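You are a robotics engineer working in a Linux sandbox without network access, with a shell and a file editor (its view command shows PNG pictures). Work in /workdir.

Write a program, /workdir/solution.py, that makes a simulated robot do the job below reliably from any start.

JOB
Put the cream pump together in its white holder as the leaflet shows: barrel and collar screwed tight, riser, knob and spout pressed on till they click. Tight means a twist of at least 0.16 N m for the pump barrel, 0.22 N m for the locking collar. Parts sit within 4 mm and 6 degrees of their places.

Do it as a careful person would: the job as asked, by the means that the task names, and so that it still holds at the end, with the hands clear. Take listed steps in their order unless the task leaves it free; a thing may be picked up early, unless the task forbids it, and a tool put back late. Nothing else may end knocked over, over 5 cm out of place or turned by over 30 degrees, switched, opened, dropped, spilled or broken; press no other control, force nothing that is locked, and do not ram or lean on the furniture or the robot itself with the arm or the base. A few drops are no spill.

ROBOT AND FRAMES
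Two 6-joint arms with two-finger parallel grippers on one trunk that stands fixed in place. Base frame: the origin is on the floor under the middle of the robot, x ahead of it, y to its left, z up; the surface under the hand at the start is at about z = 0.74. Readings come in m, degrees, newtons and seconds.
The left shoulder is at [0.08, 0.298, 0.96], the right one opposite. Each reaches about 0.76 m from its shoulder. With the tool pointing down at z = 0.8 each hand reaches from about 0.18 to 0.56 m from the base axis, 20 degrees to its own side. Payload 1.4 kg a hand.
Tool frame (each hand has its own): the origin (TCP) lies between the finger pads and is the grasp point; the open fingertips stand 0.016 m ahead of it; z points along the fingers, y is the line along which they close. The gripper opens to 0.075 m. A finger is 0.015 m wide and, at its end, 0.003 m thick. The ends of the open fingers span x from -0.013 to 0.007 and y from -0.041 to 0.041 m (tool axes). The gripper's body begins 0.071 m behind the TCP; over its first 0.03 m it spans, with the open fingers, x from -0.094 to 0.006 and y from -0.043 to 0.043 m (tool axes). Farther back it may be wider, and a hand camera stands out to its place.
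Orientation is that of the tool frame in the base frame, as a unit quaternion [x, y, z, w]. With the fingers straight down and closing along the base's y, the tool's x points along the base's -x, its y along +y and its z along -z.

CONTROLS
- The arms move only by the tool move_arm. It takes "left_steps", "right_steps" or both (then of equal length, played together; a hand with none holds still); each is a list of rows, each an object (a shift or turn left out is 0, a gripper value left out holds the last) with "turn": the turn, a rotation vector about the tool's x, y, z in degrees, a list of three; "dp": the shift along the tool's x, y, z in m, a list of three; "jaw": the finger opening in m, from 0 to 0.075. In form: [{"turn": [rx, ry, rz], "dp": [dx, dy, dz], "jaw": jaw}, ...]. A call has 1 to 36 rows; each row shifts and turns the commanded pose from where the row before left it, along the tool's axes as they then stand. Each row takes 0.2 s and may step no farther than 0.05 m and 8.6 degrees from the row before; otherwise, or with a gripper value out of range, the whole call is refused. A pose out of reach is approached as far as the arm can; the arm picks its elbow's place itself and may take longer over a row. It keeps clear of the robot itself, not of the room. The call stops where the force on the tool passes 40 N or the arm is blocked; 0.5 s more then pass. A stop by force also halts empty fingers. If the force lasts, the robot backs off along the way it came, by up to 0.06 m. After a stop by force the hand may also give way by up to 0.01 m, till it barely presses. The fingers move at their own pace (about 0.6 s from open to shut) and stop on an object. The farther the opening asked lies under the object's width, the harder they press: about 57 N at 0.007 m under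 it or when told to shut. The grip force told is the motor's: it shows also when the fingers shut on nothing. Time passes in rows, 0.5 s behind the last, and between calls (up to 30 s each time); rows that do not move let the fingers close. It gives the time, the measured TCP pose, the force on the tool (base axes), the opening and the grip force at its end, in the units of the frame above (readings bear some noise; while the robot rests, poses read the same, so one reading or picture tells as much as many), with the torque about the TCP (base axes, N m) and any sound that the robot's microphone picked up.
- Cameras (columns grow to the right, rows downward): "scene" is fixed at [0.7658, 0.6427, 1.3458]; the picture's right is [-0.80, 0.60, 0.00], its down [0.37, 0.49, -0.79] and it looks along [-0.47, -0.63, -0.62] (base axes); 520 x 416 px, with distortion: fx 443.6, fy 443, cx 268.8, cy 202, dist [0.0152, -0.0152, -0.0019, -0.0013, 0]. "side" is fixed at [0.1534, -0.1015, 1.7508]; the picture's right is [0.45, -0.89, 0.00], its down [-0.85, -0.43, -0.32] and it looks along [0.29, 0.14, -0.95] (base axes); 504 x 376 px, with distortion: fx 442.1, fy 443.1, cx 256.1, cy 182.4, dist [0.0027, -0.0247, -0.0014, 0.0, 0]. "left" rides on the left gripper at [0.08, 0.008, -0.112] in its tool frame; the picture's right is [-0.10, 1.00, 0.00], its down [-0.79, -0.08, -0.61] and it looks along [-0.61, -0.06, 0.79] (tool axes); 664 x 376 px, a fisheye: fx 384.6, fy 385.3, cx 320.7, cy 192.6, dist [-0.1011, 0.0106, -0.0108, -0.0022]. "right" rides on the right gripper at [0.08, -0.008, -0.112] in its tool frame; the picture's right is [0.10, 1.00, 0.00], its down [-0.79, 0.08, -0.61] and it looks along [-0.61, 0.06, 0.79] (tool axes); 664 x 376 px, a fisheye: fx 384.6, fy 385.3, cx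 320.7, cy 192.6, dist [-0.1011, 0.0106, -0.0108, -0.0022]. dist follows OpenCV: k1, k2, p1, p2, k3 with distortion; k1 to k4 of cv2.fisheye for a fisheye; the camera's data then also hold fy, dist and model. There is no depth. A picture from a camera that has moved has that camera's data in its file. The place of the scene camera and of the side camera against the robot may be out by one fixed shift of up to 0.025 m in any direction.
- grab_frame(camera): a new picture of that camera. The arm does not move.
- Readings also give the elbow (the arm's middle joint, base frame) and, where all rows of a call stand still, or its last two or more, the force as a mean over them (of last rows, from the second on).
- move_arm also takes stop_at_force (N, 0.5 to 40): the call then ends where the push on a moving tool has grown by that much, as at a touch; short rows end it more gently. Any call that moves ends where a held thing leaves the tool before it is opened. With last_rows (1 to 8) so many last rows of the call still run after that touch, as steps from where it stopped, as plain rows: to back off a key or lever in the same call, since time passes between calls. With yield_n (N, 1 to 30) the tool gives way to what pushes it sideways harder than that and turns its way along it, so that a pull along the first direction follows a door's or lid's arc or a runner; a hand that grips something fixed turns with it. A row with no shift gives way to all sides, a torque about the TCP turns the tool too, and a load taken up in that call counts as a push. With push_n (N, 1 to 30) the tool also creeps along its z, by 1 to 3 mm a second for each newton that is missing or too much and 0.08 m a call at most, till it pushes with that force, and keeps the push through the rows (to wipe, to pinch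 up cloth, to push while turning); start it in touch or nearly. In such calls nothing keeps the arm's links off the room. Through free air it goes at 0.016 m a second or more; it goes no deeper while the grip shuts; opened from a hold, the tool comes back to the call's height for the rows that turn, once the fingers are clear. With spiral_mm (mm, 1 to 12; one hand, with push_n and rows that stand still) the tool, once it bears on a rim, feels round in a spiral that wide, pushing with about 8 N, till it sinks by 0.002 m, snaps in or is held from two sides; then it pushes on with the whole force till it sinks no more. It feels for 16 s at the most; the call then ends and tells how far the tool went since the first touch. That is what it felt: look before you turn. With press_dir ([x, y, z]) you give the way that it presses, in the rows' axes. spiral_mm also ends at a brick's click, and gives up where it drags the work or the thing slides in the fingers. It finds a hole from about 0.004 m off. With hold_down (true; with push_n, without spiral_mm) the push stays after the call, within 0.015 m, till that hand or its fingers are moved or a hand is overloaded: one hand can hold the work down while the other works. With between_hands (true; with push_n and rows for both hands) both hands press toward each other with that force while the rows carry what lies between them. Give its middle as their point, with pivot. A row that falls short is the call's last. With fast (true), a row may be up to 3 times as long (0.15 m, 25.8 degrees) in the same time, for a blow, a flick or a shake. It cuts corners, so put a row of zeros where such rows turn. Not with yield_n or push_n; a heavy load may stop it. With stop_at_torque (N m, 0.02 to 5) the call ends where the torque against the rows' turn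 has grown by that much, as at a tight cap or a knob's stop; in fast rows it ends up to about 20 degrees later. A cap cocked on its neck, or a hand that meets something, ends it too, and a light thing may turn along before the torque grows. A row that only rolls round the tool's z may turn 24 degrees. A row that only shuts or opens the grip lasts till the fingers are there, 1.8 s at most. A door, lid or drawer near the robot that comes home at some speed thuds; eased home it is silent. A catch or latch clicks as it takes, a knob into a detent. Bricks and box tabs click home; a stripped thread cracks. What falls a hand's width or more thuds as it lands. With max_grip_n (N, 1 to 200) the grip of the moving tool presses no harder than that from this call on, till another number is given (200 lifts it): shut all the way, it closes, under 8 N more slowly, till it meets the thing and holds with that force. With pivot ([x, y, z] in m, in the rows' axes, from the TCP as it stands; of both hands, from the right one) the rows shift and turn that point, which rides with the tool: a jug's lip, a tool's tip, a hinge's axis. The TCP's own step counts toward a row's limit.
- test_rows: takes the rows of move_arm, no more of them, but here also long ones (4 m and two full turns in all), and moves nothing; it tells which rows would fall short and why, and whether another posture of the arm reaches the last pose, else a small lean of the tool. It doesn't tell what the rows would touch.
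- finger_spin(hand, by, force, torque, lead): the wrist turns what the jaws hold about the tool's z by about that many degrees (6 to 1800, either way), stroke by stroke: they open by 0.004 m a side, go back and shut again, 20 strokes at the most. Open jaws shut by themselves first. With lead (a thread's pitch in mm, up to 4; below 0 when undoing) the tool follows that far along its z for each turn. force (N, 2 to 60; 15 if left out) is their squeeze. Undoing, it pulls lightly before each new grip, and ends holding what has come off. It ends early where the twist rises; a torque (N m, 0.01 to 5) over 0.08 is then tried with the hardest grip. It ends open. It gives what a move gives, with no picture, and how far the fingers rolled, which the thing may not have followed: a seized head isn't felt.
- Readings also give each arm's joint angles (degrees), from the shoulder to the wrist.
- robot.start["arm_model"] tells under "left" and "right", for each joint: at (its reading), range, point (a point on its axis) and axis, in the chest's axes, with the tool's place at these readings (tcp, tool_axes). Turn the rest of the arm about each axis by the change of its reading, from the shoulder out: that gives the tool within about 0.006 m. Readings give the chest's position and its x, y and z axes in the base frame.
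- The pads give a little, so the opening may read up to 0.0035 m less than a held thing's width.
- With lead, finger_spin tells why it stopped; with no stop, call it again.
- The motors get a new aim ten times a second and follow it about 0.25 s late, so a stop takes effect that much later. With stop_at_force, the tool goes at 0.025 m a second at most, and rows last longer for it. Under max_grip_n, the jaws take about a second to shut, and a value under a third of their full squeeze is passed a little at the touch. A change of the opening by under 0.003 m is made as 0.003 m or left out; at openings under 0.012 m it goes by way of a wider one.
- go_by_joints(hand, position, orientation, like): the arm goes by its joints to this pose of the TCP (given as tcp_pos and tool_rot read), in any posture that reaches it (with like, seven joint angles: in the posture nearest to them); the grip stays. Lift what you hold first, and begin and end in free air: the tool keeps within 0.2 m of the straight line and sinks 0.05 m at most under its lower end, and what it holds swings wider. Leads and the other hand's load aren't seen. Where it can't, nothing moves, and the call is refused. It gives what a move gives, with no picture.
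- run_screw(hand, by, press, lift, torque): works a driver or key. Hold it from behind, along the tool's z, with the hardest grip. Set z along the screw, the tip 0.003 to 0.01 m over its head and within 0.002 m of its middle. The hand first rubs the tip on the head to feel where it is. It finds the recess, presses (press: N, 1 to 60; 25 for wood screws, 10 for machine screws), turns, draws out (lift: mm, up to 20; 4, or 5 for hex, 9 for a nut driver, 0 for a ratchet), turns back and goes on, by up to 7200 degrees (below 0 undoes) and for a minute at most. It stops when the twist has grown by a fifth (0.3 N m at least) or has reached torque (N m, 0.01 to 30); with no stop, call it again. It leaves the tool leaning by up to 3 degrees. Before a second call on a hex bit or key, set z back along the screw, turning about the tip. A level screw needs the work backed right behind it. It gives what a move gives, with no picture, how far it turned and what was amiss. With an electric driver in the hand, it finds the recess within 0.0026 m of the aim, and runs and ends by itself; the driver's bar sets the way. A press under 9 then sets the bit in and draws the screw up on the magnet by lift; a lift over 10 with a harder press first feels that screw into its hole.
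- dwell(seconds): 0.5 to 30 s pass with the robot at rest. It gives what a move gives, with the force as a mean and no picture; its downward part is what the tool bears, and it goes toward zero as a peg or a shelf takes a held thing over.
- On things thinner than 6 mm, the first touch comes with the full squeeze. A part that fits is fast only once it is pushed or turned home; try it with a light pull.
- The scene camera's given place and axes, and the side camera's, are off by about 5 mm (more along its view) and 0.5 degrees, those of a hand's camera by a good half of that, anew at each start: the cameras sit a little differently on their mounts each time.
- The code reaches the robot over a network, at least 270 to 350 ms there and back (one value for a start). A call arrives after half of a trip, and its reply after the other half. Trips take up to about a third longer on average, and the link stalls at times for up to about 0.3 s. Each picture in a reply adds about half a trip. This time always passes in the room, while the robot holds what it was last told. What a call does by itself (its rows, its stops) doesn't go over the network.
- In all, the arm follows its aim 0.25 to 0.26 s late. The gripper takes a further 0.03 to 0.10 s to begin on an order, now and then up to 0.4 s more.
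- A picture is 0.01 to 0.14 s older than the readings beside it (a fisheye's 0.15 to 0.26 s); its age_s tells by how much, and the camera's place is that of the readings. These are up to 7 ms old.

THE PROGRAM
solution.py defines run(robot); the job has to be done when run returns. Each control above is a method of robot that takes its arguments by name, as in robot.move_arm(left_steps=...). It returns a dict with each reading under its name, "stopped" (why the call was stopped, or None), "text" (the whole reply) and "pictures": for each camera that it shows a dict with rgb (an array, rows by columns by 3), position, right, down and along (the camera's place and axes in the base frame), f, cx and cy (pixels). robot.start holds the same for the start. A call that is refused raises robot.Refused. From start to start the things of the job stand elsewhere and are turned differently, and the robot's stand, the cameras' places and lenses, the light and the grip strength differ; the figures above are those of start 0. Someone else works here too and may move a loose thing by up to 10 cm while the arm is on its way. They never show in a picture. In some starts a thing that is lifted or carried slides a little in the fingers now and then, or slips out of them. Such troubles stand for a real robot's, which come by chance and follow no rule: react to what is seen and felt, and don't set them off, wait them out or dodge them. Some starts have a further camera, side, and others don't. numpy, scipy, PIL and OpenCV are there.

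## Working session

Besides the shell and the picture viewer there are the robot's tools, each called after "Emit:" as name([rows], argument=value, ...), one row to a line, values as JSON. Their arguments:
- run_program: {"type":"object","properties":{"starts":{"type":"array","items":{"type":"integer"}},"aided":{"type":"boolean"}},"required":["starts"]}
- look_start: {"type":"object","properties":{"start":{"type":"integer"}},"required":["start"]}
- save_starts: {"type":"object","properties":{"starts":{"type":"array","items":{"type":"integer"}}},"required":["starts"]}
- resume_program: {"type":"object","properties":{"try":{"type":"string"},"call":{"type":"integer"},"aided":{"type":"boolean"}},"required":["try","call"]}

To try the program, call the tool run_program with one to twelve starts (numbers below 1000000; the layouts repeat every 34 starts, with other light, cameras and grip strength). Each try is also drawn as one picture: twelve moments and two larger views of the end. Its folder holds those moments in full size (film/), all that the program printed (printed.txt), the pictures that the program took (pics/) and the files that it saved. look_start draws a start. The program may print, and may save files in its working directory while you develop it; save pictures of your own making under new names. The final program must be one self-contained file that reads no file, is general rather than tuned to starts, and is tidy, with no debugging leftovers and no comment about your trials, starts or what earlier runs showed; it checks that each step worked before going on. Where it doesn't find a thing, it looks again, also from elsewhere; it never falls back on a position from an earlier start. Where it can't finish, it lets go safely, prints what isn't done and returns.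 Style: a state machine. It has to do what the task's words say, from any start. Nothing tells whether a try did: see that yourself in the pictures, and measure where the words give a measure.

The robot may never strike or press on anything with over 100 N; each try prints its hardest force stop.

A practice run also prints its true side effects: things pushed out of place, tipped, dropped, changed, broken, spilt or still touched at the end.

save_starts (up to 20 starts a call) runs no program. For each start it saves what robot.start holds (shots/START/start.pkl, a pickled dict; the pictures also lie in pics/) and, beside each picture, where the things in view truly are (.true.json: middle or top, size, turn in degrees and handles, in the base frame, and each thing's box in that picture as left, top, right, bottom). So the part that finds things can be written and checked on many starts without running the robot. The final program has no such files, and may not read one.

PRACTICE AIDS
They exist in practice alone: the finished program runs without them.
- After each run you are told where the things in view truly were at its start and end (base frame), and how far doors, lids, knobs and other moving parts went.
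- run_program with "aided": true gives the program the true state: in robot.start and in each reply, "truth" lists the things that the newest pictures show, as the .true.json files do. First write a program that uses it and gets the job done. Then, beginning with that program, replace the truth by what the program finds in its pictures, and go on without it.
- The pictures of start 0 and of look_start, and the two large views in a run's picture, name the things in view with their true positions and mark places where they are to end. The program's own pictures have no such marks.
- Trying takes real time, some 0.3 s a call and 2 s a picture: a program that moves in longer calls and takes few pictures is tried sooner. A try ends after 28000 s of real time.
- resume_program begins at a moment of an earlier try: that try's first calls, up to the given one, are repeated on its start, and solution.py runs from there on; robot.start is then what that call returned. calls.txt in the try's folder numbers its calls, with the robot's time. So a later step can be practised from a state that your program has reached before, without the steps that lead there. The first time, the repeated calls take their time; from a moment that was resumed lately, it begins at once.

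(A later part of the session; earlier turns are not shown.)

```bash
cd /workdir && cat src/35_hand.py src/38_terrain.py src/40_world.py src/50_arm.py
```

```text
def camera_pose(data):
    axes = np.array([data["right"], data["down"], data["along"]], float).T
    return pose(Rotation.from_matrix(axes).as_matrix(), data["position"])


class Hand:
    """The true tool frame. The arm's base is a little off its place, and each joint is off its
    reading by a constant, by its sag under the weight beyond it, and by some play that changes
    as the arm moves."""
    OFFSETS = np.array([0.1, 1.5, 1.5, 2.5, 1.5, 3.5]) * DEG
    SAG, SAG_SPREAD = np.array([1, 3.5, 5, 5]) * DEG, np.array([1, 4, 4, 4]) * DEG
    PLAY = np.array([0.2, 0.2, 0.2, 0.25, 0.25, 0.25]) * DEG

    def __init__(self, belief, name, start):
        self.belief, self.name, self.side = belief, name, 1 if name == "left" else -1
        self.nominal = Kinematics(shifted(0.06, 0.3 * self.side, 0.96))
        self.base = Frame(belief, None, self.nominal.base, spread(1.2, 10))
        model = start["arm_model"][name]
        tool = pose(Rotation.from_matrix(np.array(model["tool_axes"]).T).as_matrix(),
                    np.add(model["tcp"], start["chest position"]))
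        self.mount = inverse(tool) @ camera_pose(start["pictures"][name])
        self.lens = Lens(start["pictures"][name])
        self.errors = np.r_[np.zeros(6), self.SAG, np.zeros(6)]
        self.part = belief.enrol(self, np.r_[self.OFFSETS, self.SAG_SPREAD, self.PLAY])
        self.play = slice(self.part.stop - 6, self.part.stop)
        self.joints = np.array([0, 30, 100, 50, 0, 0]) * DEG
        belief.constrain(self.jacobian()[3:], 4 * MM)
        self.reading, self.joints = tool, self.nominal.solve(tool)
        self.gap = start[name + "_finger_gap"]
        self.camera = Frame(belief, self, self.mount.copy(), spread(0.2, (1.8, 1.8, 3.8)))

    @property
    def kinematics(self):
        return Kinematics(self.base.local)

    def influence(self, joints):
        """How the errors act on the joints in this posture."""
        _, shoulder, elbow, wrist, yaw, _, tool = self.nominal.links(joints)
        masses = [(carry(tool, (-0.04, 0, -0.11)), 1.0), (0.4 * elbow[:3, 3] + 0.6 * wrist[:3, 3], 1.0),
                  (0.5 * shoulder[:3, 3] + 0.5 * elbow[:3, 3], 1.4)]
        hinges = (shoulder, 1, 3), (elbow, 1, 2), (wrist, 1, 1), (yaw, 0, 1)
        loads = [np.cross(EZ, sum(mass * (point - frame[:3, 3]) for point, mass in masses[:count]))
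                 @ frame[:3, axis] for frame, axis, count in hinges]
        return np.c_[np.eye(6), np.eye(6)[:, 1:5] * (np.array(loads) - (0.7, 0.38, 0, 0)), np.eye(6)]

    def posture(self):
        """The true joint angles."""
        return self.joints + self.influence(self.joints) @ self.errors

    def reading_at(self, posture):
        """What the tool's pose will read in this true posture."""
        joints = posture
        for _ in range(2):
            joints = posture - self.influence(joints) @ self.errors
        return self.nominal.forward(joints)

    def leeway(self, postures):
        """How far the joint nearest to its limit is from it. The elbow's last degrees count for
        less, as they add little reach."""
        offsets = self.errors[:6]
        spare = np.minimum(postures - np.maximum(offsets, 0) - LOWEST, HIGHEST - postures + np.minimum(offsets, 0))
        bend = postures[..., 2] - max(offsets[2], 0) - LOWEST[2]
        spare[..., 2] = np.minimum(spare[..., 2], 0.5 * bend * abs(bend))
        return np.nan_to_num(spare, nan=-1).min(-1)

    def pose(self):
        return self.kinematics.forward(self.posture())

    def jacobian(self):
        joints = self.kinematics.rates(self.posture()) @ self.influence(self.joints)
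        return joints @ self.belief.rows(self.part) + adjoint(seen(self, self.base)) @ self.base.jacobian()

    def nudge(self, step):
        self.errors = self.errors + step

    def wobble(self):
        rates = self.belief.rows(self.play).T * self.PLAY
        return rates @ rates.T

    def arrive(self, reading, gap):
        """Takes a new reading. The farther the arm went, the less is known of its play."""
        joints = self.nominal.solve(reading)
        moved = np.maximum(abs(joints - self.joints) - 0.1 * DEG, 0)
        kept = np.exp(-(moved / (15 * DEG)) ** 1.5 - (moved.max() / (40 * DEG)) ** 1.5)
        self.reading, self.joints, self.gap = reading, joints, gap
        self.errors[-6:] *= kept
        self.belief.rewrite(self.play, kept[:, None] * self.belief.rows(self.play),
                            np.diag((1 - kept ** 2) * self.PLAY ** 2))

    def pieces(self, posture=None, gap=None):
        """The shapes of hand and arm with their poses, in one posture or in several."""
        links = self.kinematics.links(self.posture() if posture is None else posture)
        half = (self.gap if gap is None else gap) / 2
        return [(CAMERA, links[-1]), (PALM, links[-1]),
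                *((shape, links[-1] @ shifted(y=side * half)) for side, shape in FINGERS.items()),
                *((shape, links[index]) for index, shape in LINKS.items())]


class Terrain:
    """The height of all that stands in the way, on a grid, widened by several margins."""
    MARGINS = (1, 2, 4, 7, 12, 20, 32)

    def __init__(self, pieces, beneath=None, widest=MARGINS[-1]):
        points = np.clip(np.vstack([carry(place, shape.skin)[:, :2] for shape, place in pieces]),
                         (0.04, -0.7), (0.86, 0.7))
        self.beneath, self.corner = beneath, (points.min(0) - 0.04).round(3)
        self.size = np.rint((points.max(0) + 0.04 - self.corner) / MM).astype(int)
        heights = np.full(self.size, TABLE, np.float32)
        for shape, place in pieces:
            self.stamp(heights, shape, place)
        kernels = [cv2.getStructuringElement(kind, (3, 3)) for kind in (cv2.MORPH_RECT, cv2.MORPH_CROSS)]
        levels = []
        for margin in range(1, widest + 1):
            heights = cv2.dilate(heights, kernels[margin % 2])
            if margin in self.MARGINS:
                levels.append(heights)
        self.levels = cv2.merge(levels).reshape(-1, len(levels))

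    def cells(self, points):
        return np.clip(np.rint((points[..., :2] - self.corner) / MM).astype(int), 0, self.size - 1)

    def stamp(self, heights, shape, place):
        cells = self.cells(carry(place, shape.skin))
        low, high = np.maximum(cells.min(0) - 2, 0), np.minimum(cells.max(0) + 3, self.size)
        coarse = 1 if shape.step < 5 * MM else 3
        grid = np.moveaxis(np.mgrid[low[0]:high[0]:coarse, low[1]:high[1]:coarse], 0, -1)
        sky = place[:3, 3] + 1000 * EZ
        floor = np.pad(grid.reshape(-1, 2) * MM + self.corner, ((0, 0), (0, 1)))
        eye, rays = carry(inverse(place), sky), (floor - sky) @ place[:3, :3] / sky[2]
        depth = np.full(len(rays), np.inf)
        for solid in shape.solids:
            enter, leave = solid.crossing(eye, rays)
            depth = np.where(enter < leave, np.minimum(depth, enter), depth)
        for cut in shape.cuts if shape is HOLDER else ():
            enter, leave = cut.crossing(eye, rays)
            depth = np.where(enter < leave, np.maximum(depth, leave), depth)
        tops = (sky[2] - depth).reshape(grid.shape[:2]).repeat(coarse, 0).repeat(coarse, 1)
        patch = heights[low[0]:high[0], low[1]:high[1]]
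        np.maximum(patch, tops[:patch.shape[0], :patch.shape[1]], out=patch)

    def floors(self, points):
        """For each margin, the highest top within it of each point."""
        cells = self.cells(points)
        tops = self.levels.take(cells[..., 0] * self.size[1] + cells[..., 1], 0)
        return np.maximum(tops, self.beneath.floors(points)) if self.beneath else tops

    def clearance(self, points):
        room = points[..., 2:].astype(np.float32) - self.floors(points)
        return np.minimum(room, np.float32(MM) * np.array(self.MARGINS, np.float32)).max(-1)

    def room(self, hand, postures, gap, load=None):
        """For each posture, the least clearance of the arm beyond what its parts need. `load` is
        a shape with its pose in the hand."""
        pieces = hand.pieces(postures, gap)
        tools = pieces[0][1]
        clouds = [(shape.skin, places) for shape, places in pieces]
        clouds += [(FINGERTIPS[side], tools @ shifted(y=side * gap / 2)) for side in FINGERTIPS]
        least = np.full(len(postures), np.inf)
        for points, places in clouds:
            alive = least > -3 * MM
            need = 0.05 * length(carry_all(places[:1], points)[0] - carry(tools[0], 0.01 * EZ))
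            need = np.minimum(np.maximum(need - 0.025 * gap, 0), 12 * MM)
            spare = self.clearance(carry_all(places[alive], points)) - need
            least[alive] = np.minimum(least[alive], spare.min(1))
        if load:
            points = carry_all(tools @ load[1], load[0].skin)
            least = np.minimum(least, self.clearance(points).min(1))
        return least


SHAPES = {"holder": HOLDER, "left board": BOARD, "right board": BOARD, "leaflet": LEAFLET,
          "body": BODY, "first ball": BALL, "second ball": BALL, "barrel": BARREL, "riser": RISER,
          "spring": SPRING, "plunger": PLUNGER, "cover": COVER, "collar": COLLAR, "knob": KNOB,
          "spout": SPOUT}
FITTINGS = {"left board": LEFT_RESTS, "right board": RIGHT_RESTS, "holder": SCREWS}
GOOD_FIT = 0.42


class View:
    """A picture with its camera's frame and the pieces of the robot that may be in it."""

    def __init__(self, world, hand, picture):
        self.hand, self.camera, self.picture = hand, hand.camera, picture
        back = inverse(hand.camera.pose())
        self.robot = [(shape, back @ place) for shape, place in hand.pieces()[1:4] + world.other(hand).pieces()]

    def keep(self):
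        """Gives the view a frame of its own, so that it stays of use when the hand moves on."""
        self.camera = Frame(self.hand.belief, self.camera, np.eye(4), np.zeros(6))
        self.camera.attach(None)
        return self

    def wobble(self):
        if self.camera is self.hand.camera:
            return self.hand.wobble()
        return self.camera.unseen_move(spread(0.2, 1), self.camera.pose())

    def shows(self, thing):
        points = carry(seen(self.camera, thing), thing.shape.skin[::7])
        return (self.picture.shows(self.picture.project(points)) & (length(points) < 0.45)).mean() > 0.1


class World:
    def __init__(self, start):
        self.belief = Belief()
        self.hands = {name: Hand(self.belief, name, start) for name in ("left", "right")}
        self.things = {name: Thing(self.belief, name, shape) for name, shape in SHAPES.items()}

    def known(self):
        return [thing for thing in self.things.values() if thing.known]

    def loose(self):
        """The parts that aren't built in yet."""
        return [thing for thing in self.things.values() if thing.shape in GRIPS and thing.parent is None]

    def pieces(self, but=()):
        """The shapes of the known things with their poses."""
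        things = [thing for thing in self.known() if thing not in but]
        return ([(thing.shape, thing.pose()) for thing in things]
                + [(FITTINGS[thing.name], thing.pose()) for thing in things if thing.name in FITTINGS])

    def other(self, hand):
        return self.hands["right" if hand.name == "left" else "left"]

    def border(self, side):
        """How far out to one side the place of this job reaches."""
        reaches = [side * thing.centre()[1] + (0.27 if thing.shape is BOARD else 0.07) for thing in self.known()]
        return max(reaches, default=0.6)

    def terrain(self, but=(), hand=None):
        """What is in the way: the things, the surroundings and perhaps one hand with its arm."""
        neighbours = [(NEIGHBOUR, shifted(y=side * (self.border(side) + 0.15))) for side in (-1, 1)]
        return Terrain([(CHEST, np.eye(4)), (NECK, np.eye(4)), *neighbours, *self.pieces(but),
                        *(hand.pieces() if hand else ())])

    def screens(self, view, but=()):
        """All that may hide something in a view, in its camera's frame."""
        back = inverse(view.camera.pose())
        return [(shape, back @ place) for shape, place in self.pieces(but)] + view.robot

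    def fit(self, sights, wobble):
        """Fits things to views all together. Each sight is a view and a thing."""
        guesses = [(view.picture, thing.shape, seen(view.camera, thing), self.screens(view, [thing]))
                   for view, thing in sights]
        rows = np.vstack([self.belief.between(view.camera, thing)[1] for view, thing in sights])
        slack = block_diag(*(slack_of(*guess[1:3]) for guess in guesses))
        return fit_outlines(guesses, rows @ (self.belief.covariance + 6 * wobble) @ rows.T + slack)

    def match(self, sights, wobble):
        """Fits things to views, and learns from those that fit."""
        fits = self.fit(sights, wobble)
        good = [((view.camera, thing), fit, slack_of(thing.shape, fit.relative))
                for (view, thing), fit in zip(sights, fits) if fit.share > GOOD_FIT]
        if good:
            pairs, good_fits, slacks = zip(*good)
            self.belief.observe(pairs, good_fits, block_diag(*slacks), wobble)
        return fits

    def learn(self, view, *things):
        """Places the camera by the things at rest, and then fits each of these."""
        resting = [thing for thing in self.known() if not thing.held() and thing not in things
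                   and thing.shape is not LEAFLET and view.shows(thing)]
        anchors = [thing for thing in resting + list(things) if not thing.held() and thing.shape is not BALL]
        fits = dict(zip(anchors, self.match([(view, thing) for thing in anchors], view.wobble()))) if anchors else {}
        for thing in things:
            if thing not in fits or fits[thing].share < GOOD_FIT:
                wobble = thing.wobble() + (thing.parent.wobble() if thing.held() and thing.parent is not view.hand else 0)
                fits[thing], = self.match([(view, thing)], wobble)
        return [fits[thing] for thing in things]

    def match_fingers(self, hand, picture):
        """Learns from the fingers in the picture how the camera sits on the hand."""
        jaws = Shape("dark", finger(-1, picture.gap / MM) + finger(1, picture.gap / MM))
        relative, rows = self.belief.between(hand.camera, hand)
        slack = np.diag(spread(0.1, 0.15) ** 2)
        prior = 2 * rows @ self.belief.covariance @ rows.T + slack
        fit, = fit_outlines([(picture, jaws, relative, [(PALM, relative)])], prior)
        if fit.share > 0.4:
            self.belief.observe([(hand.camera, hand)], [fit], slack, 0)
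        return fit


# ---------------------------------------------------------------------------------------------
# Moving an arm.
# ---------------------------------------------------------------------------------------------

class Setback(Exception):
    """Something did not go as planned, and the step has to be tried anew."""


OPEN, SHUT = 0.075, 0.0


def joint_line(start, end, step=5 * DEG):
    count = 1 + int(abs(end - start).max() / step)
    return np.linspace(start, end, count + 1)[1:]


class Arm:
    def __init__(self, robot, world, hand):
        self.robot, self.world, self.hand, self.name = robot, world, hand, hand.name
        self.command, self.reply, self.clicked = hand.reading, robot.start, False
        self.partner = self.load = self.grasp = self.origin = None
        self.parking = np.array([10 * hand.side, -12, 108, 66, 0, 0]) * DEG

    def call(self, control, **arguments):
        reply = self.reply = getattr(self.robot, control)(**arguments)
        for name, hand in self.world.hands.items():
            turn = Rotation.from_quat(reply[name + "_tool_rot"]).as_matrix()
            hand.arrive(pose(turn, reply[name + "_tcp_pos"]), reply[name + "_finger_gap"])
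        if reply["stopped"]:
            self.command = self.hand.reading
        self.clicked |= "snap" in str(reply.get("heard"))
        if self.load and self.hand.gap < 5 * MM:
            thing, self.load = self.load, None
            thing.lose()
            raise Setback(f"the {thing.name} slipped out of the fingers")
        return reply

    def force(self):
        return np.array(self.reply[self.name + "_force"])

    def torque_about(self, point):
        """The torque with which the tool turns clockwise about an upright through this point."""
        lever = self.hand.pose()[:3, 3] - point
        return (self.reply[self.name + "_wrist_torque"] + np.cross(lever, self.force()))[2]

    def tool_for(self, place):
        """The tool pose that brings the held thing to this pose."""
        return place @ inverse(self.load.local)

    def play(self, commands, step=0.04, jaw=None, rest=0, **options):
        """Sends the command through these poses. Tells why it was stopped, if it was."""
        rows = []
        for goal in commands:
            whole = to_twist(inverse(self.command) @ goal)
            count = 1 + int(max(length(whole[:3]) / (8 * DEG), length(whole[3:]) / step))
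            for remaining in range(count, 0, -1):
                twist = to_twist(inverse(self.command) @ goal) / remaining
                self.command = self.command @ from_twist(twist)
                rows.append({"turn": (twist[:3] / DEG).tolist(), "dp": twist[3:].tolist()})
        rows += [{"turn": [0, 0, 0], "dp": [0, 0, 0]} for _ in range(rest)]
        if jaw is not None:
            rows[0]["jaw"] = float(np.clip(jaw, SHUT, OPEN))
        for first in range(0, len(rows), 36):
            options[self.name + "_steps"] = rows[first:first + 36]
            if self.call("move_arm", **options)["stopped"]:
                break
        return self.reply["stopped"]

    def strain(self):
        """How far the tool is held off its command, in base axes. The arm acts like a spring."""
        return self.hand.reading[:3, 3] - self.command[:3, 3]

    def trim(self, share=0.6):
        """In free air, takes what the tool is off its command for an error of the joints."""
        self.command = blend(self.command, self.hand.reading, share)

    def posture_for(self, tool):
        posture = self.hand.kinematics.solve(tool)
        if self.hand.leeway(posture) < 0:
            raise Setback(f"out of the {self.name} arm's reach")
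        return posture

    def glide(self, *tools, **options):
        """Moves through these true poses in straight lines."""
        return self.play([self.hand.reading_at(self.posture_for(tool)) for tool in tools], **options)

    def push(self, *shifts, **options):
        """Shifts the command from where it stands to each of these offsets in turn."""
        return self.play([shifted(*shift) @ self.command for shift in shifts], **options)

    def settle(self, tool, within=0.6 * MM, point=(0, 0, 0), tries=5):
        """Glides through free air till this point of the tool is there; height matters less."""
        for _ in range(tries):
            miss = (carry(tool, point) - carry(self.hand.pose(), point)) * (1, 1, 0.4)
            turn = to_twist(inverse(self.hand.pose()) @ tool)[:3]
            if length(miss) < within and length(turn) < 0.7 * DEG:
                break
            if self.glide(tool, step=0.015) or length(self.strain()) > 8 * MM:
                raise Setback(f"the {self.name} hand met something")
            self.trim()

    def jaws(self, gap, **options):
        self.play([self.command], jaw=gap, **options)
        return self.hand.gap

    def ease(self):
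        """Stops pressing."""
        if length(self.strain()) > 2 * MM:
            self.play([self.hand.reading], step=5 * MM)

    def release(self, support):
        """Leaves the held thing on another or on the table, and lifts the hand clear."""
        self.ease()
        self.load.attach(support)
        self.load = None
        self.jaws(self.hand.gap + 0.011)
        self.follow(self.way_up(self.hand.posture())[1:3])

    def back_off(self):
        """Lifts the empty hand out from among things."""
        self.ease()
        way = self.way_up(self.hand.posture())
        if len(way) > 1 and self.world.terrain().room(self.hand, way[:1], self.hand.gap) < 5 * MM:
            self.follow(way[1:3])

    def way_up(self, posture):
        """Postures above this one, 20 mm apart, with the tool leaning out where it has to."""
        kinematics, way = self.hand.kinematics, [posture]
        leans = [turned((np.sin(posture[0]), -np.cos(posture[0]), 0), lean * DEG) for lean in range(25)]
        while len(way) < 13:
            tool = shifted(z=0.02) @ kinematics.forward(way[-1])
            postures = kinematics.solve(np.array([about(tool[:3, 3], lean) @ tool for lean in leans]))
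            fine = self.hand.leeway(postures) > min(3 * DEG, self.hand.leeway(way[-1]))
            if not fine.any() or tool[2, 3] > 1.08:
                break
            way.append(postures[fine.argmax()])
        return np.array(way)

    def route(self, goal, gap):
        """Postures that lead to the goal up, across and down again; None if all are blocked."""
        terrain = self.world.terrain([self.load], self.world.other(self.hand))
        load = self.load and (self.load.shape, self.load.local)
        up, down = self.way_up(self.hand.posture()), self.way_up(goal)
        rooms = [terrain.room(self.hand, way, gap, load) for way in (up, down)]
        usable = [np.minimum.accumulate(room) >= min(room[0], 0) - 2 * MM for room in rooms]
        pairs = sorted(itertools.product(*map(np.flatnonzero, usable)), key=sum)
        for need in (12 * MM, 5 * MM, 0):
            for rise, fall in pairs:
                if min(rooms[0][rise], rooms[1][fall]) >= need:
                    across = joint_line(up[rise], down[fall], 2 * DEG)
                    if terrain.room(self.hand, across, gap, load).min() >= need:
                        return [*up[1:rise + 1], *joint_line(up[rise], down[fall]), *down[:fall][::-1]]
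        return None

    def travel(self, goal, jaw=None):
        """Goes to a posture through free air, after the other arm has made way if it must."""
        gap = self.hand.gap if jaw is None else max(jaw, self.hand.gap)
        route = self.route(goal, gap)
        if route is None and not self.partner.parked():
            self.partner.park()
            route = self.route(goal, gap)
        if route is None:
            raise Setback(f"no free way for the {self.name} arm")
        if jaw is not None and self.world.terrain().room(self.hand, self.hand.posture()[None], gap) < 2 * MM:
            self.follow(route[:3])
            route = route[3:] or route[-1:]
        self.follow(route, jaw=jaw)

    def follow(self, postures, **options):
        if self.play([self.hand.reading_at(posture) for posture in postures], rest=2, **options):
            raise Setback(f"the {self.name} arm was stopped")
        self.trim(0.8)

    def above(self, tool, gap, need):
        """The lowest posture over this pose at which the empty hand has that much room."""
        way = self.way_up(self.posture_for(tool))
        roomy = self.world.terrain().room(self.hand, way, gap) > need
        return way[roomy.argmax() if roomy.any() else -1]

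    def parked(self):
        return abs(self.hand.posture() - self.parking).max() < 5 * DEG

    def park(self):
        route = None if self.parked() else self.route(self.parking, self.hand.gap)
        if route:
            self.follow(route)

    def picture(self):
        data = self.robot.grab_frame(camera=self.name)["pictures"][self.name]
        self.hand.arrive(camera_pose(data) @ inverse(self.hand.mount), self.hand.gap)
        return Picture(data, self.hand.gap)
```

```bash
cd /workdir && cat src/55_grasp.py src/60_search.py
```

```text
# ---------------------------------------------------------------------------------------------
# Choosing grasps and viewpoints.
# ---------------------------------------------------------------------------------------------

@dataclass(frozen=True)
class Grip:
    """A place to hold a part by (millimetres): round about its z, or flat across its y."""
    point: tuple
    width: float
    cost: float = 0
    round: bool = True


GRIPS = {
    BODY: (Grip((RISER_X, 0, 33), 31.8, 0.3), Grip((8, 0, 16), 36, round=False)),
    BALL: (Grip((0, 0, 7), 14),),
    BARREL: (Grip((0, 0, 70), 41.2), Grip((0, 0, 50), 41.2, 0.1)),
    RISER: (Grip((0, 0, 94), 22), Grip((0, 0, 65), 22, 0.1)),
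    SPRING: (Grip((0, 0, 45), 24), Grip((0, 0, 32), 24, 0.3)),
    PLUNGER: (Grip((0, 0, 53), 13.9), Grip((0, 0, 40), 13.9, 0.3)),
    COVER: (Grip((3, 0, 8), 56.2, round=False), Grip((-25, 0, 8), 56.2, 0.5, False),
            Grip((30, 0, 8), 56.2, 0.5, False)),
    COLLAR: (Grip((0, 0, 12), 49.5),),
    KNOB: (Grip((0, 0, 18), 35.3),),
    SPOUT: (Grip((0, 0, 17), 24.4),),
}
SYMMETRIC = BALL, BARREL, RISER, SPRING, PLUNGER, COLLAR, KNOB
FINGERTIP = 16 * MM
TURNS = 24          # so many grasps in a row differ only by a turn about a round part's z


@dataclass
class Grasp:
    tool: np.ndarray        # in the part's axes
    point: np.ndarray
    width: float
    cost: float
    round: bool

    @property
    def opening(self):
        return min(self.width + 0.012, OPEN)


@lru_cache
def grasps_of(shape):
    grasps, down = [], turned(EY, np.pi)
    depths = {11: 0, 7.5: 0.2, 4.5: 0.6} if shape is not BALL else {4.5: 0, 2.5: 0.5}
    for grip, depth, pitch in itertools.product(GRIPS[shape], depths, range(-170, 181, 10)):
        point = np.array(grip.point) * MM
        lean = down @ turned(EY, pitch * DEG) @ shifted(z=depth * MM - FINGERTIP)
        grasps += [Grasp(shifted(*point) @ turned(EZ, azimuth * DEG) @ lean, point, grip.width * MM,
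                         grip.cost + depths[depth], grip.round)
                   for azimuth in range(0, 360, 360 // TURNS if grip.round else 180)]
    return grasps


def rate_grasps(hand, grasps, place, terrain, lift):
    """The cost of each grasp on a part at this pose, where the hand comes and goes from above."""
    tools = place @ np.array([grasp.tool for grasp in grasps])
    postures = hand.kinematics.solve(tools)
    leeway = np.minimum(hand.leeway(postures), hand.leeway(hand.kinematics.solve(shifted(z=lift) @ tools)))
    tilt, slope = np.arccos(np.clip(-tools[:, 2, 2], -1, 1)), abs(tools[:, 2, 1])
    fine = (leeway > 3 * DEG) & (tilt < 85 * DEG) & (slope < 0.4)
    room, openings = np.full(len(grasps), -1.0), np.array([grasp.opening for grasp in grasps])
    for opening in np.unique(openings[fine]):
        group = fine & (openings == opening)
        room[group] = terrain.room(hand, postures[group], opening)
    cost = ((tilt / (55 * DEG)) ** 2 + 8 * slope ** 2 + 2 * np.exp(-leeway / (10 * DEG))
            + 1.5 * np.exp(-np.maximum(room, -3 * MM) / (2 * MM)) + [grasp.cost / 2 for grasp in grasps])
    return np.where(room > -1.5 * MM, cost, np.inf)


@lru_cache
def camera_rosette():
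    """Directions to look along, each with the ways that the camera may be turned on it."""
    sights = np.array([turned(EZ, azimuth * DEG) @ turned(EY, elevation * DEG) @ pose(np.c_[-EY, -EZ, EX])
                       for azimuth in range(0, 360, 15) for elevation in (12, 22, 35, 50, 65, 85)])
    turns = np.array([turned(EZ, spin * DEG) @ turned(EY, aside * DEG) @ turned(EX, -above * DEG)
                      for spin in range(-180, 180, 30) for aside, above in ((0, 3), (0, 14), (-25, 12), (25, 12))])
    return (sights[:, None] @ turns).reshape(-1, 4, 4), sights[:, :3, 2].repeat(len(turns), 0)


def hidden_by(pieces, eye, points):
    rays = points.reshape(-1, 3) - eye
    depths = [shape.thickness(carry(inverse(place), eye), rays @ place[:3, :3], 0, 1) for shape, place in pieces]
    return (sum(depths, np.zeros(len(rays))) > 0).reshape(points.shape[:-1])


def viewpoints(world, hand, points, preference, but=(), gap=OPEN):
    """Postures from which a hand's camera sees these points, the best first. `preference` gives
    the cost of looking along each of several directions."""
    centre, reaches = points.mean(0), (0.16, 0.19, 0.23, 0.3)
    cameras, views = (np.concatenate([array] * len(reaches)) for array in camera_rosette())
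    distances = np.repeat(reaches, len(views) // len(reaches))
    cameras[:, :3, 3] = centre - views * distances[:, None]
    postures = hand.kinematics.solve(cameras @ inverse(hand.camera.local))
    leeway = hand.leeway(postures)
    cameras, views, distances, postures, leeway = (array[leeway > 4 * DEG] for array in
                                                   (cameras, views, distances, postures, leeway))
    local = (points - cameras[:, None, :3, 3]) @ cameras[:, :3, :3]
    own = [(shape, inverse(hand.camera.pose()) @ place) for shape, place in hand.pieces(gap=gap)[1:4]]
    hidden = ~hand.lens.shows(hand.lens.project(local), 20) | hidden_by(own, np.zeros(3), local)
    cost = (preference(views) + distances / 0.1 + np.exp(-leeway / (8 * DEG))
            + 0.15 * abs(postures - hand.posture()).max(1))
    order = np.argsort(cost + 4 * hidden.mean(1))[:1200]
    terrain = world.terrain(hand=world.other(hand))
    screens, chosen = world.other(hand).pieces() + world.pieces(but), {}
    for index in order[terrain.room(hand, postures[order], gap) > 8 * MM]:
        eye = cameras[index, :3, 3]
        if tuple(eye) not in chosen and len(chosen) < 60:
            chosen[tuple(eye)] = cost[index] + 4 * (hidden[index] | hidden_by(screens, eye, points)).mean(), index
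    return [postures[index] for _, index in sorted(chosen.values())]




# ---------------------------------------------------------------------------------------------
# Finding things whose places aren't known, in several views from above.
# ---------------------------------------------------------------------------------------------

UPRIGHT, INVERTED = np.eye(4), turned(EY, np.pi)
ON_SIDE = [turned(EX, 90 * DEG), turned(EX, -90 * DEG)]


def lying(angle=90):
    return turned(EY, angle * DEG)


# How each shape can rest, first as it stands in the pump.
ATTITUDES = {
    HOLDER: [UPRIGHT], LEAFLET: [UPRIGHT], BALL: [UPRIGHT],
    BODY: [UPRIGHT, *ON_SIDE, INVERTED], COVER: [UPRIGHT, INVERTED],
    BARREL: [UPRIGHT, lying(), INVERTED], RISER: [UPRIGHT, lying()], SPRING: [UPRIGHT, lying()],
    PLUNGER: [UPRIGHT, lying(96.5)], COLLAR: [UPRIGHT, INVERTED, lying()],
    KNOB: [UPRIGHT, INVERTED, lying(77)], SPOUT: [UPRIGHT, lying(), lying(-90)],
}
COVERING = LEAFLET, CHEST, SCREWS, *GRIPS       # nothing is sought on these
BENCH = np.moveaxis(np.mgrid[0.15:0.83:4 * MM, -0.6:0.56:4 * MM], 0, -1)


def ground_seen(view, spots):
    """Where points of the table fall in a view, and whether the robot leaves them in sight."""
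    points = carry(inverse(view.camera.pose()), np.dstack([spots, np.full(spots.shape[:2], TABLE)]))
    pixels = view.picture.project(points)
    visible = view.picture.shows(pixels) & (length(points) < 0.55)
    visible[visible] = ~hidden_by(view.robot, np.zeros(3), points[visible])
    return pixels, visible


def find_boards(views):
    """The rough poses of the two blue boards, the left one first."""
    votes = np.zeros(BENCH.shape[:2], np.float32)
    for view in views:
        pixels, visible = ground_seen(view, BENCH)
        red, _, blue = np.moveaxis(sample(view.picture.rgb, pixels).astype(float), -1, 0)
        votes += visible * np.where(blue > 1.4 * red + 10, 1, -0.5)
    votes, boards = np.clip(votes, -0.5, 1), []
    around = np.moveaxis(np.mgrid[-40:41, -40:41, 0:1], 0, -1)[:, :, 0] * 4 * MM
    turns = [turned(EZ, yaw * DEG) for yaw in range(-180, 0, 3)]
    stencils = [np.float32(PLATE.distance(around @ turn[:3, :3] - 4 * MM * EZ) < 0) for turn in turns]
    for _ in range(2):
        scores = np.array([cv2.filter2D(votes, -1, stencil / stencil.sum()) for stencil in stencils])
        turn, *spot = np.unravel_index(scores.argmax(), scores.shape)
        if scores.max() > 0.3:
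            boards.append(shifted(*BENCH[tuple(spot)], TABLE + 8 * MM) @ turns[turn])
            votes[length(BENCH - BENCH[tuple(spot)]) < 0.14] = -0.5
    return sorted(boards, key=lambda board: -board[1, 3])


class Chart:
    """A view laid flat on the table. For each of several directions it tells where an edge runs
    that no known thing accounts for (above 0), and where none does (below 0)."""
    CELL, SIZE, DIRECTIONS = 2 * MM, 440, 8

    def __init__(self, view):
        self.view, self.eye = view, view.camera.pose()[:3, 3]
        ticks = (np.arange(self.SIZE // 2) * 2 + 0.5 - self.SIZE / 2) * self.CELL
        pixels, visible = ground_seen(view, self.eye[:2] + np.dstack(np.meshgrid(ticks, ticks, indexing="ij")))
        self.seen = cv2.resize(cv2.erode(np.float32(visible), None, borderValue=0), None, fx=2, fy=2)
        self.open = self.seen.copy()
        smooth = cv2.GaussianBlur(view.picture.rgb.astype(np.float32), (0, 0), 0.8)
        flat = sample(smooth, cv2.resize(np.float32(pixels), None, fx=4, fy=4))
        down, right = (cv2.Scharr(flat, -1, dx, 1 - dx, scale=1 / 32) for dx in (0, 1))
        dd, dr, rr = (cv2.blur(cv2.transform(a * b, np.full((1, 3), 1 / 3)), (3, 3))
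                      for a, b in ((down, down), (down, right), (right, right)))
        faint, layers = 0.8 + 2 * view.picture.slopes[2], []
        for angle in np.arange(self.DIRECTIONS) * np.pi / self.DIRECTIONS:
            cos, sin = float(np.cos(angle)), float(np.sin(angle))
            along = abs(dd * cos ** 2 + dr * (2 * cos * sin) + rr * sin ** 2)
            strength = np.maximum(np.sqrt(abs(dd + rr - along)) - 1.2 * np.sqrt(along), 0) ** 2
            merit = cv2.dilate(strength / (strength + 2 * faint ** 2), np.ones((5, 5)))
            merit = cv2.resize(merit, None, fx=0.5, fy=0.5, interpolation=cv2.INTER_AREA)
            usual = cv2.blur(merit * self.open, (19, 19)) / (cv2.blur(self.open, (19, 19)) + 0.01)
            layers.append((merit - np.maximum(usual, 0.3)) * self.open)
        self.layers = np.array(layers)
        dd, dr, rr = (cv2.blur(product, (3, 3)) for product in (dd, dr, rr))
        crossed = np.maximum(0.45 * (dd + rr) - 0.55 * np.hypot(dd - rr, 2 * dr), 0)
        glitter = crossed / (crossed + 2 * faint ** 2) * (flat[..., 2] < 1.4 * flat[..., 0] + 10)
        self.glitter = cv2.resize(glitter, None, fx=0.5, fy=0.5, interpolation=cv2.INTER_AREA) * self.open

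    def cells(self, x, y, z):
        east, north, up = np.float32(self.eye)
        scale = np.float32((up - TABLE) / self.CELL) / np.maximum(up - z, np.float32(0.01))
        row, column = (np.clip(offset * scale + (self.SIZE + 1) / 2, 0, self.SIZE - 1).astype(np.int32)
                       for offset in (x - east, y - north))
        return row, column

    def account_for(self, shape, place):
        """Takes a known thing's edges out, and all that it hides unless things may lie on it."""
        kept = np.ones(self.open.shape, np.float32)
        for solid in shape.solids if shape in COVERING else ():
            cells = np.stack(self.cells(*carry(place, solid.skin(3 * shape.step)).T)[::-1], 1)
            cv2.fillConvexPoly(kept, cv2.convexHull(cells), 0)
        self.glitter *= cv2.erode(kept, None)
        points = carry(place, shape.outline(carry(inverse(place), self.eye)).points)
        for row, column in zip(*self.cells(*points.T)):
            cv2.circle(kept, (int(column), int(row)), 1 + round(shape.step / 2 / self.CELL), 0, -1)
        self.layers *= kept
        self.open *= kept

    def sparkle(self):
        """A ball mirrors the room, so it has edges in all directions, and there are none round it."""
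        distance = np.hypot(*np.mgrid[-10:11, -10:11]) * self.CELL
        within, near, around = (np.float32(zone / zone.sum()) for zone in
                                (distance < 5.5 * MM, distance < 14 * MM, abs(distance - 15 * MM) < 4.5 * MM))
        edges = np.maximum(self.layers.max(0), 0)
        return cv2.filter2D(self.glitter, -1, within - near) - 0.6 * cv2.filter2D(edges, -1, around)

    def evidence(self, shape, attitude, yaws, centres):
        """For each of these centres near one another, and each yaw, the sum along the outline."""
        sight = self.eye - centres.mean(0)
        ring = sketches(shape, attitude, min(round(angle_between(sight, EZ) / (12 * DEG)), 4))
        rows = ring[np.rint((heading(sight) - yaws) / (2 * np.pi) * len(ring)).astype(int) % len(ring)]
        turns = Rotation.from_rotvec(yaws[:, None] * EZ).as_matrix().transpose(0, 2, 1)
        points, ways = rows[..., :3] @ turns, rows[..., 3:6] @ turns
        rays = sight - points
        flat = ways[..., :2] - rays[..., :2] * ways[..., 2:] / rays[..., 2:]
        layer = np.rint(np.arctan2(flat[..., 1], flat[..., 0]) / np.pi * self.DIRECTIONS).astype(np.int32)
        row, column = self.cells(*(np.float32(centres[:, axis, None, None]) + np.float32(points[..., axis])
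                                   for axis in range(3)))
        found = self.layers.take((layer % self.DIRECTIONS * self.SIZE + row) * self.SIZE + column)
        return np.einsum("cyp,yp->cy", found, np.float32(rows[..., 6] * np.minimum(length(flat), 1)))


def resting(shape, attitude):
    """The pose of a shape that rests on z = 0 with its centre over the origin."""
    place = ATTITUDES[shape][attitude] @ shifted(*-shape.centre)
    return shifted(z=-carry(place, shape.skin)[:, 2].min()) @ place


@lru_cache(maxsize=None)
def sketches(shape, attitude, lean):
    """Some points of the outline with their directions and weights, as seen from all round."""
    place, ring = ATTITUDES[shape][attitude] @ shifted(*-shape.centre), []
    for azimuth in range(0, 360, 20 if lean else 360):
        eye = carry(turned(EZ, azimuth * DEG) @ turned(EY, lean * 12 * DEG), 0.35 * EZ)
        outline = shape.outline(carry(inverse(place), eye))
        ways = outline.ways @ place[:3, :3].T
        weights = np.cumsum(np.where(outline.outer, 1, 0.5) * length(np.cross(ways, unit(eye))))
        count = int(np.clip(shape.radius / (1.5 * MM), 16, 80))
        chosen = np.searchsorted(weights, (np.arange(count) + 0.5) / count * weights[-1])
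        ring.append(np.c_[carry(place, outline.points[chosen]), ways[chosen],
                          np.full(count, weights[-1] / count * shape.step / (8 * MM))])
    return np.array(ring)


def oddness(picture, centre):
    """How unlike all round it the colours are where a ball should be."""
    grid = np.moveaxis(np.mgrid[-15:16, -15:16, 0:1], 0, -1)[:, :, 0] * MM
    colours = sample(picture.rgb, picture.project(centre + carry(swing(EZ, unit(centre)), grid))).astype(float)
    within, around = colours[length(grid) < 6 * MM], colours[abs(length(grid) - 12 * MM) < 3 * MM]
    unlike = np.percentile(((within[:, None] - around) ** 2).mean(-1), 12, axis=1)
    return (unlike / (unlike + (0.08 * around.mean() + 2) ** 2)).mean()


def same_place(shape, one, other):
    near = length(carry(one, shape.centre) - carry(other, shape.centre)) < 0.01
    axes = [] if shape is BALL else [2] if shape in SYMMETRIC else [0, 2]
    return near and all(one[:3, axis] @ other[:3, axis] > 0.8 for axis in axes)


class Search:
    """Finds things in kept views, one after the other. What is found can't mislead any more."""

    def __init__(self, world, views):
        self.world, self.views = world, views
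        self.charts = [Chart(view) for view in views]
        self.floor, self.free = np.full(BENCH.shape[:2], TABLE), np.ones(BENCH.shape[:2], bool)
        for piece in [(CHEST, np.eye(4)), *world.pieces()]:
            self.account_for(*piece)

    def account_for(self, shape, place):
        for chart in self.charts:
            chart.account_for(shape, place)
        tops = Terrain([(shape, place)], widest=1).floors(BENCH)[..., 0]
        if shape in COVERING:
            self.free &= tops < TABLE + MM
        elif shape in (BOARD, HOLDER):
            self.floor = np.maximum(self.floor, tops)

    def likelihood(self, spots):
        """Things are less likely where the neighbours work."""
        inside = (spots[..., 1] < self.world.border(1) - 0.01) & (spots[..., 1] > -self.world.border(-1))
        return np.where(inside, 1, 0.4)

    def busy(self, reach):
        """The free spots that have unexplained edges near them in a good part of their views."""
        edges, seen_from, size = 0, 0, (1 + 2 * int(reach / Chart.CELL),) * 2
        for chart in self.charts:
            cells = chart.cells(BENCH[..., 0], BENCH[..., 1], self.floor + 5 * MM)
            near = cv2.blur(np.maximum(chart.layers.max(0), 0), size)[cells]
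            edges, seen_from = edges + np.minimum(near / 0.1, 1), seen_from + cv2.blur(chart.open, size)[cells]
        return self.free & (edges > 0.45 * seen_from + 0.2)

    def candidates(self, shape, attitude, busy):
        """The likeliest poses of a shape that rests in this attitude, with their scores."""
        place = resting(shape, attitude)
        reach = length(carry(place, shape.skin)[:, :2]).max()
        steps = 1 if shape in SYMMETRIC and abs(place[2, 2]) > 0.99 else int(np.clip(reach / (1.4 * MM), 12, 120))
        yaws = np.arange(steps) * 2 * np.pi / steps
        if shape in (HOLDER, LEAFLET):      # both face the robot
            yaws = yaws[abs(yaws - 1.5 * np.pi) < 30 * DEG]
            busy = busy & (BENCH[..., 0] > 0.2 + reach)
        floor = cv2.blur(np.minimum(self.floor, TABLE + 8 * MM), (1 + 2 * int(reach / (8 * MM)),) * 2)
        spots = np.dstack([BENCH, floor])[busy]
        centres, scores = spots + carry(place, shape.centre), np.zeros((len(spots), len(yaws)), np.float32)
        tiles = np.argwhere(busy) // 20 @ (1000, 1)
        for tile in (tiles == number for number in np.unique(tiles)):
            for chart in self.charts:
                if shape is LEAFLET or chart.open[chart.cells(*centres[tile].T)].any():
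                    scores[tile] += chart.evidence(shape, attitude, yaws, centres[tile])
        found = []
        while len(found) < 6 and scores.max(initial=0) > 0:
            spot, yaw = np.unravel_index(scores.argmax(), scores.shape)
            found.append((scores.max(), shifted(*spots[spot]) @ turned(EZ, yaws[yaw]) @ place))
            near = length(spots - spots[spot]) < max(0.012, 0.4 * reach)
            scores[np.ix_(near, np.cos(yaws - yaws[yaw]) > 0)] = 0
        return found

    def outline_places(self, shape):
        busy = self.busy(np.clip(0.6 * shape.radius, 0.008, 0.04))
        found = [entry for attitude in range(len(ATTITUDES[shape])) for entry in self.candidates(shape, attitude, busy)]
        found.sort(key=lambda entry: -entry[0])
        return [place for score, place in found[:8] if score > 0.45 * found[0][0]]

    def sparkling_places(self):
        scores, seen_from, places = 0, 1, []
        for chart in self.charts:
            cells = chart.cells(BENCH[..., 0], BENCH[..., 1], self.floor + 8 * MM)
            visible = cv2.erode(chart.seen, np.ones((5, 5)))
            scores, seen_from = scores + (chart.sparkle() * visible)[cells], seen_from + visible[cells]
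        scores = scores / seen_from * self.free * self.likelihood(BENCH)
        for _ in range(16):
            spot = np.unravel_index(scores.argmax(), scores.shape)
            places.append(shifted(*BENCH[spot], self.floor[spot]))
            scores[length(BENCH - BENCH[spot]) < 0.012] = 0
        return places

    def sights(self, thing, place):
        """Supposes that the thing has about this pose, and gives the views to test that in."""
        thing.reset(None, place)
        edge = thing.shape in GRIPS and np.ptp(self.floor[length(BENCH - thing.centre()[:2]) < thing.shape.radius]) > 0
        thing.doubt((5, 5, 3) if edge else (0.5, 0.5, 3), (2, 2, 2 if edge else 0.7))
        return [(view, thing) for view in self.views if view.shows(thing)]

    def merit(self, thing, place):
        """How much better than by chance the views agree with this pose."""
        sights = self.sights(thing, place)
        fits = self.world.fit(sights, 0) if sights else []
        support, expected = sum(fit.support for fit in fits), sum(fit.expected for fit in fits)
        if thing.shape is not BALL:
            return (support - 0.3 * expected) / np.sqrt(expected + 10)
        odd = sum(fit.support * oddness(view.picture, carry(fit.relative, BALL.centre))
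                  for (view, _), fit in zip(sights, fits) if fit.expected > 2)
        return 10 * (odd / (expected + 1) * self.likelihood(thing.centre()) - 0.14)

    def best_place(self, thing, hints):
        """The likeliest pose of a thing, after its merit. Poses that proved wrong twice are left out."""
        places = self.sparkling_places() if thing.shape is BALL else self.outline_places(thing.shape)
        drift = np.mean([chart.view.camera.pose()[:2, 3] - chart.eye[:2] for chart in self.charts], 0)
        places = [place for place in [*hints, *(shifted(*drift) @ place for place in places)]
                  if sum(same_place(thing.shape, place, old) for old in thing.missed_at) < 2]
        return max(((self.merit(thing, place), place) for place in places), key=lambda entry: entry[0], default=(0, None))

    def accept(self, thing, place):
        sights, thing.known = self.sights(thing, place), True
        if thing.shape is LEAFLET:          # too rough a model to correct the cameras by
            fit, (view, _) = max(zip(self.world.fit(sights, 0), sights), key=lambda entry: entry[0].support)
            thing.reset(None, view.camera.pose() @ fit.relative)
        else:
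            self.world.match(sights, 0)
        self.account_for(thing.shape, thing.pose())
        if thing.name in FITTINGS:
            self.account_for(FITTINGS[thing.name], thing.pose())

    def confirm(self, thing):
        """Takes the thing for known if it is still where it was."""
        place = thing.pose()
        if self.merit(thing, place) > 1.5:
            self.accept(thing, place)

    def find(self, things, hints=()):
        """Finds things that may be taken for each other, the clearest first."""
        things = [thing for thing in things if not thing.known]
        while things:
            (merit, place), thing = max(((self.best_place(thing, hints), thing) for thing in things),
                                        key=lambda entry: entry[0][0])
            things.remove(thing)
            if merit > 0:
                self.accept(thing, place)


SEARCH_ORDER = (["leaflet"], ["holder"], ["riser"], ["spout"], ["body"], ["cover"], ["collar"], ["knob"],
                ["barrel"], ["spring", "plunger"], ["first ball"], ["second ball"])
RESTS = {"riser": shifted(0, 0.05, 0), "spout": shifted(0.075, 0.075, 0.016)}      # on the right board


def place_views(world, views):
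    """Finds the boards, and corrects the cameras' poses by them and by what else stands fixed."""
    places = find_boards(views)
    for name, place in zip(("left board", "right board"), places if len(places) == 2 else ()):
        board = world.things[name]
        if not (board.known and same_place(BOARD, board.pose(), place)):
            board.reset(None, place)
            board.doubt((0.02, 0.02, 5), (15, 15, 0.05))
            board.known = True
    anchors = [thing for thing in world.known() if thing.shape in (BOARD, HOLDER)]

    def amount(view):
        return sum(len(seen_outline(view.picture, thing.shape, seen(view.camera, thing), view.robot)) for thing in anchors)

    for view in sorted(views, key=amount, reverse=True):
        sights = [(view, thing) for thing in anchors if view.shows(thing)]
        if sights:
            world.match(sights, view.wobble())


def take_stock(world, views):
    """Finds all that is loose or unknown in these kept views."""
    loose = [thing for thing in world.loose() if thing.known]
    for thing in loose:
        thing.known = False
    place_views(world, views)
    search, board = Search(world, views), world.things["right board"]
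    for thing in loose:
        search.confirm(thing)
    for names in SEARCH_ORDER:
        hints = [board.pose() @ RESTS[name] for name in names if name in RESTS and board.known]
        search.find([world.things[name] for name in names], hints)
```

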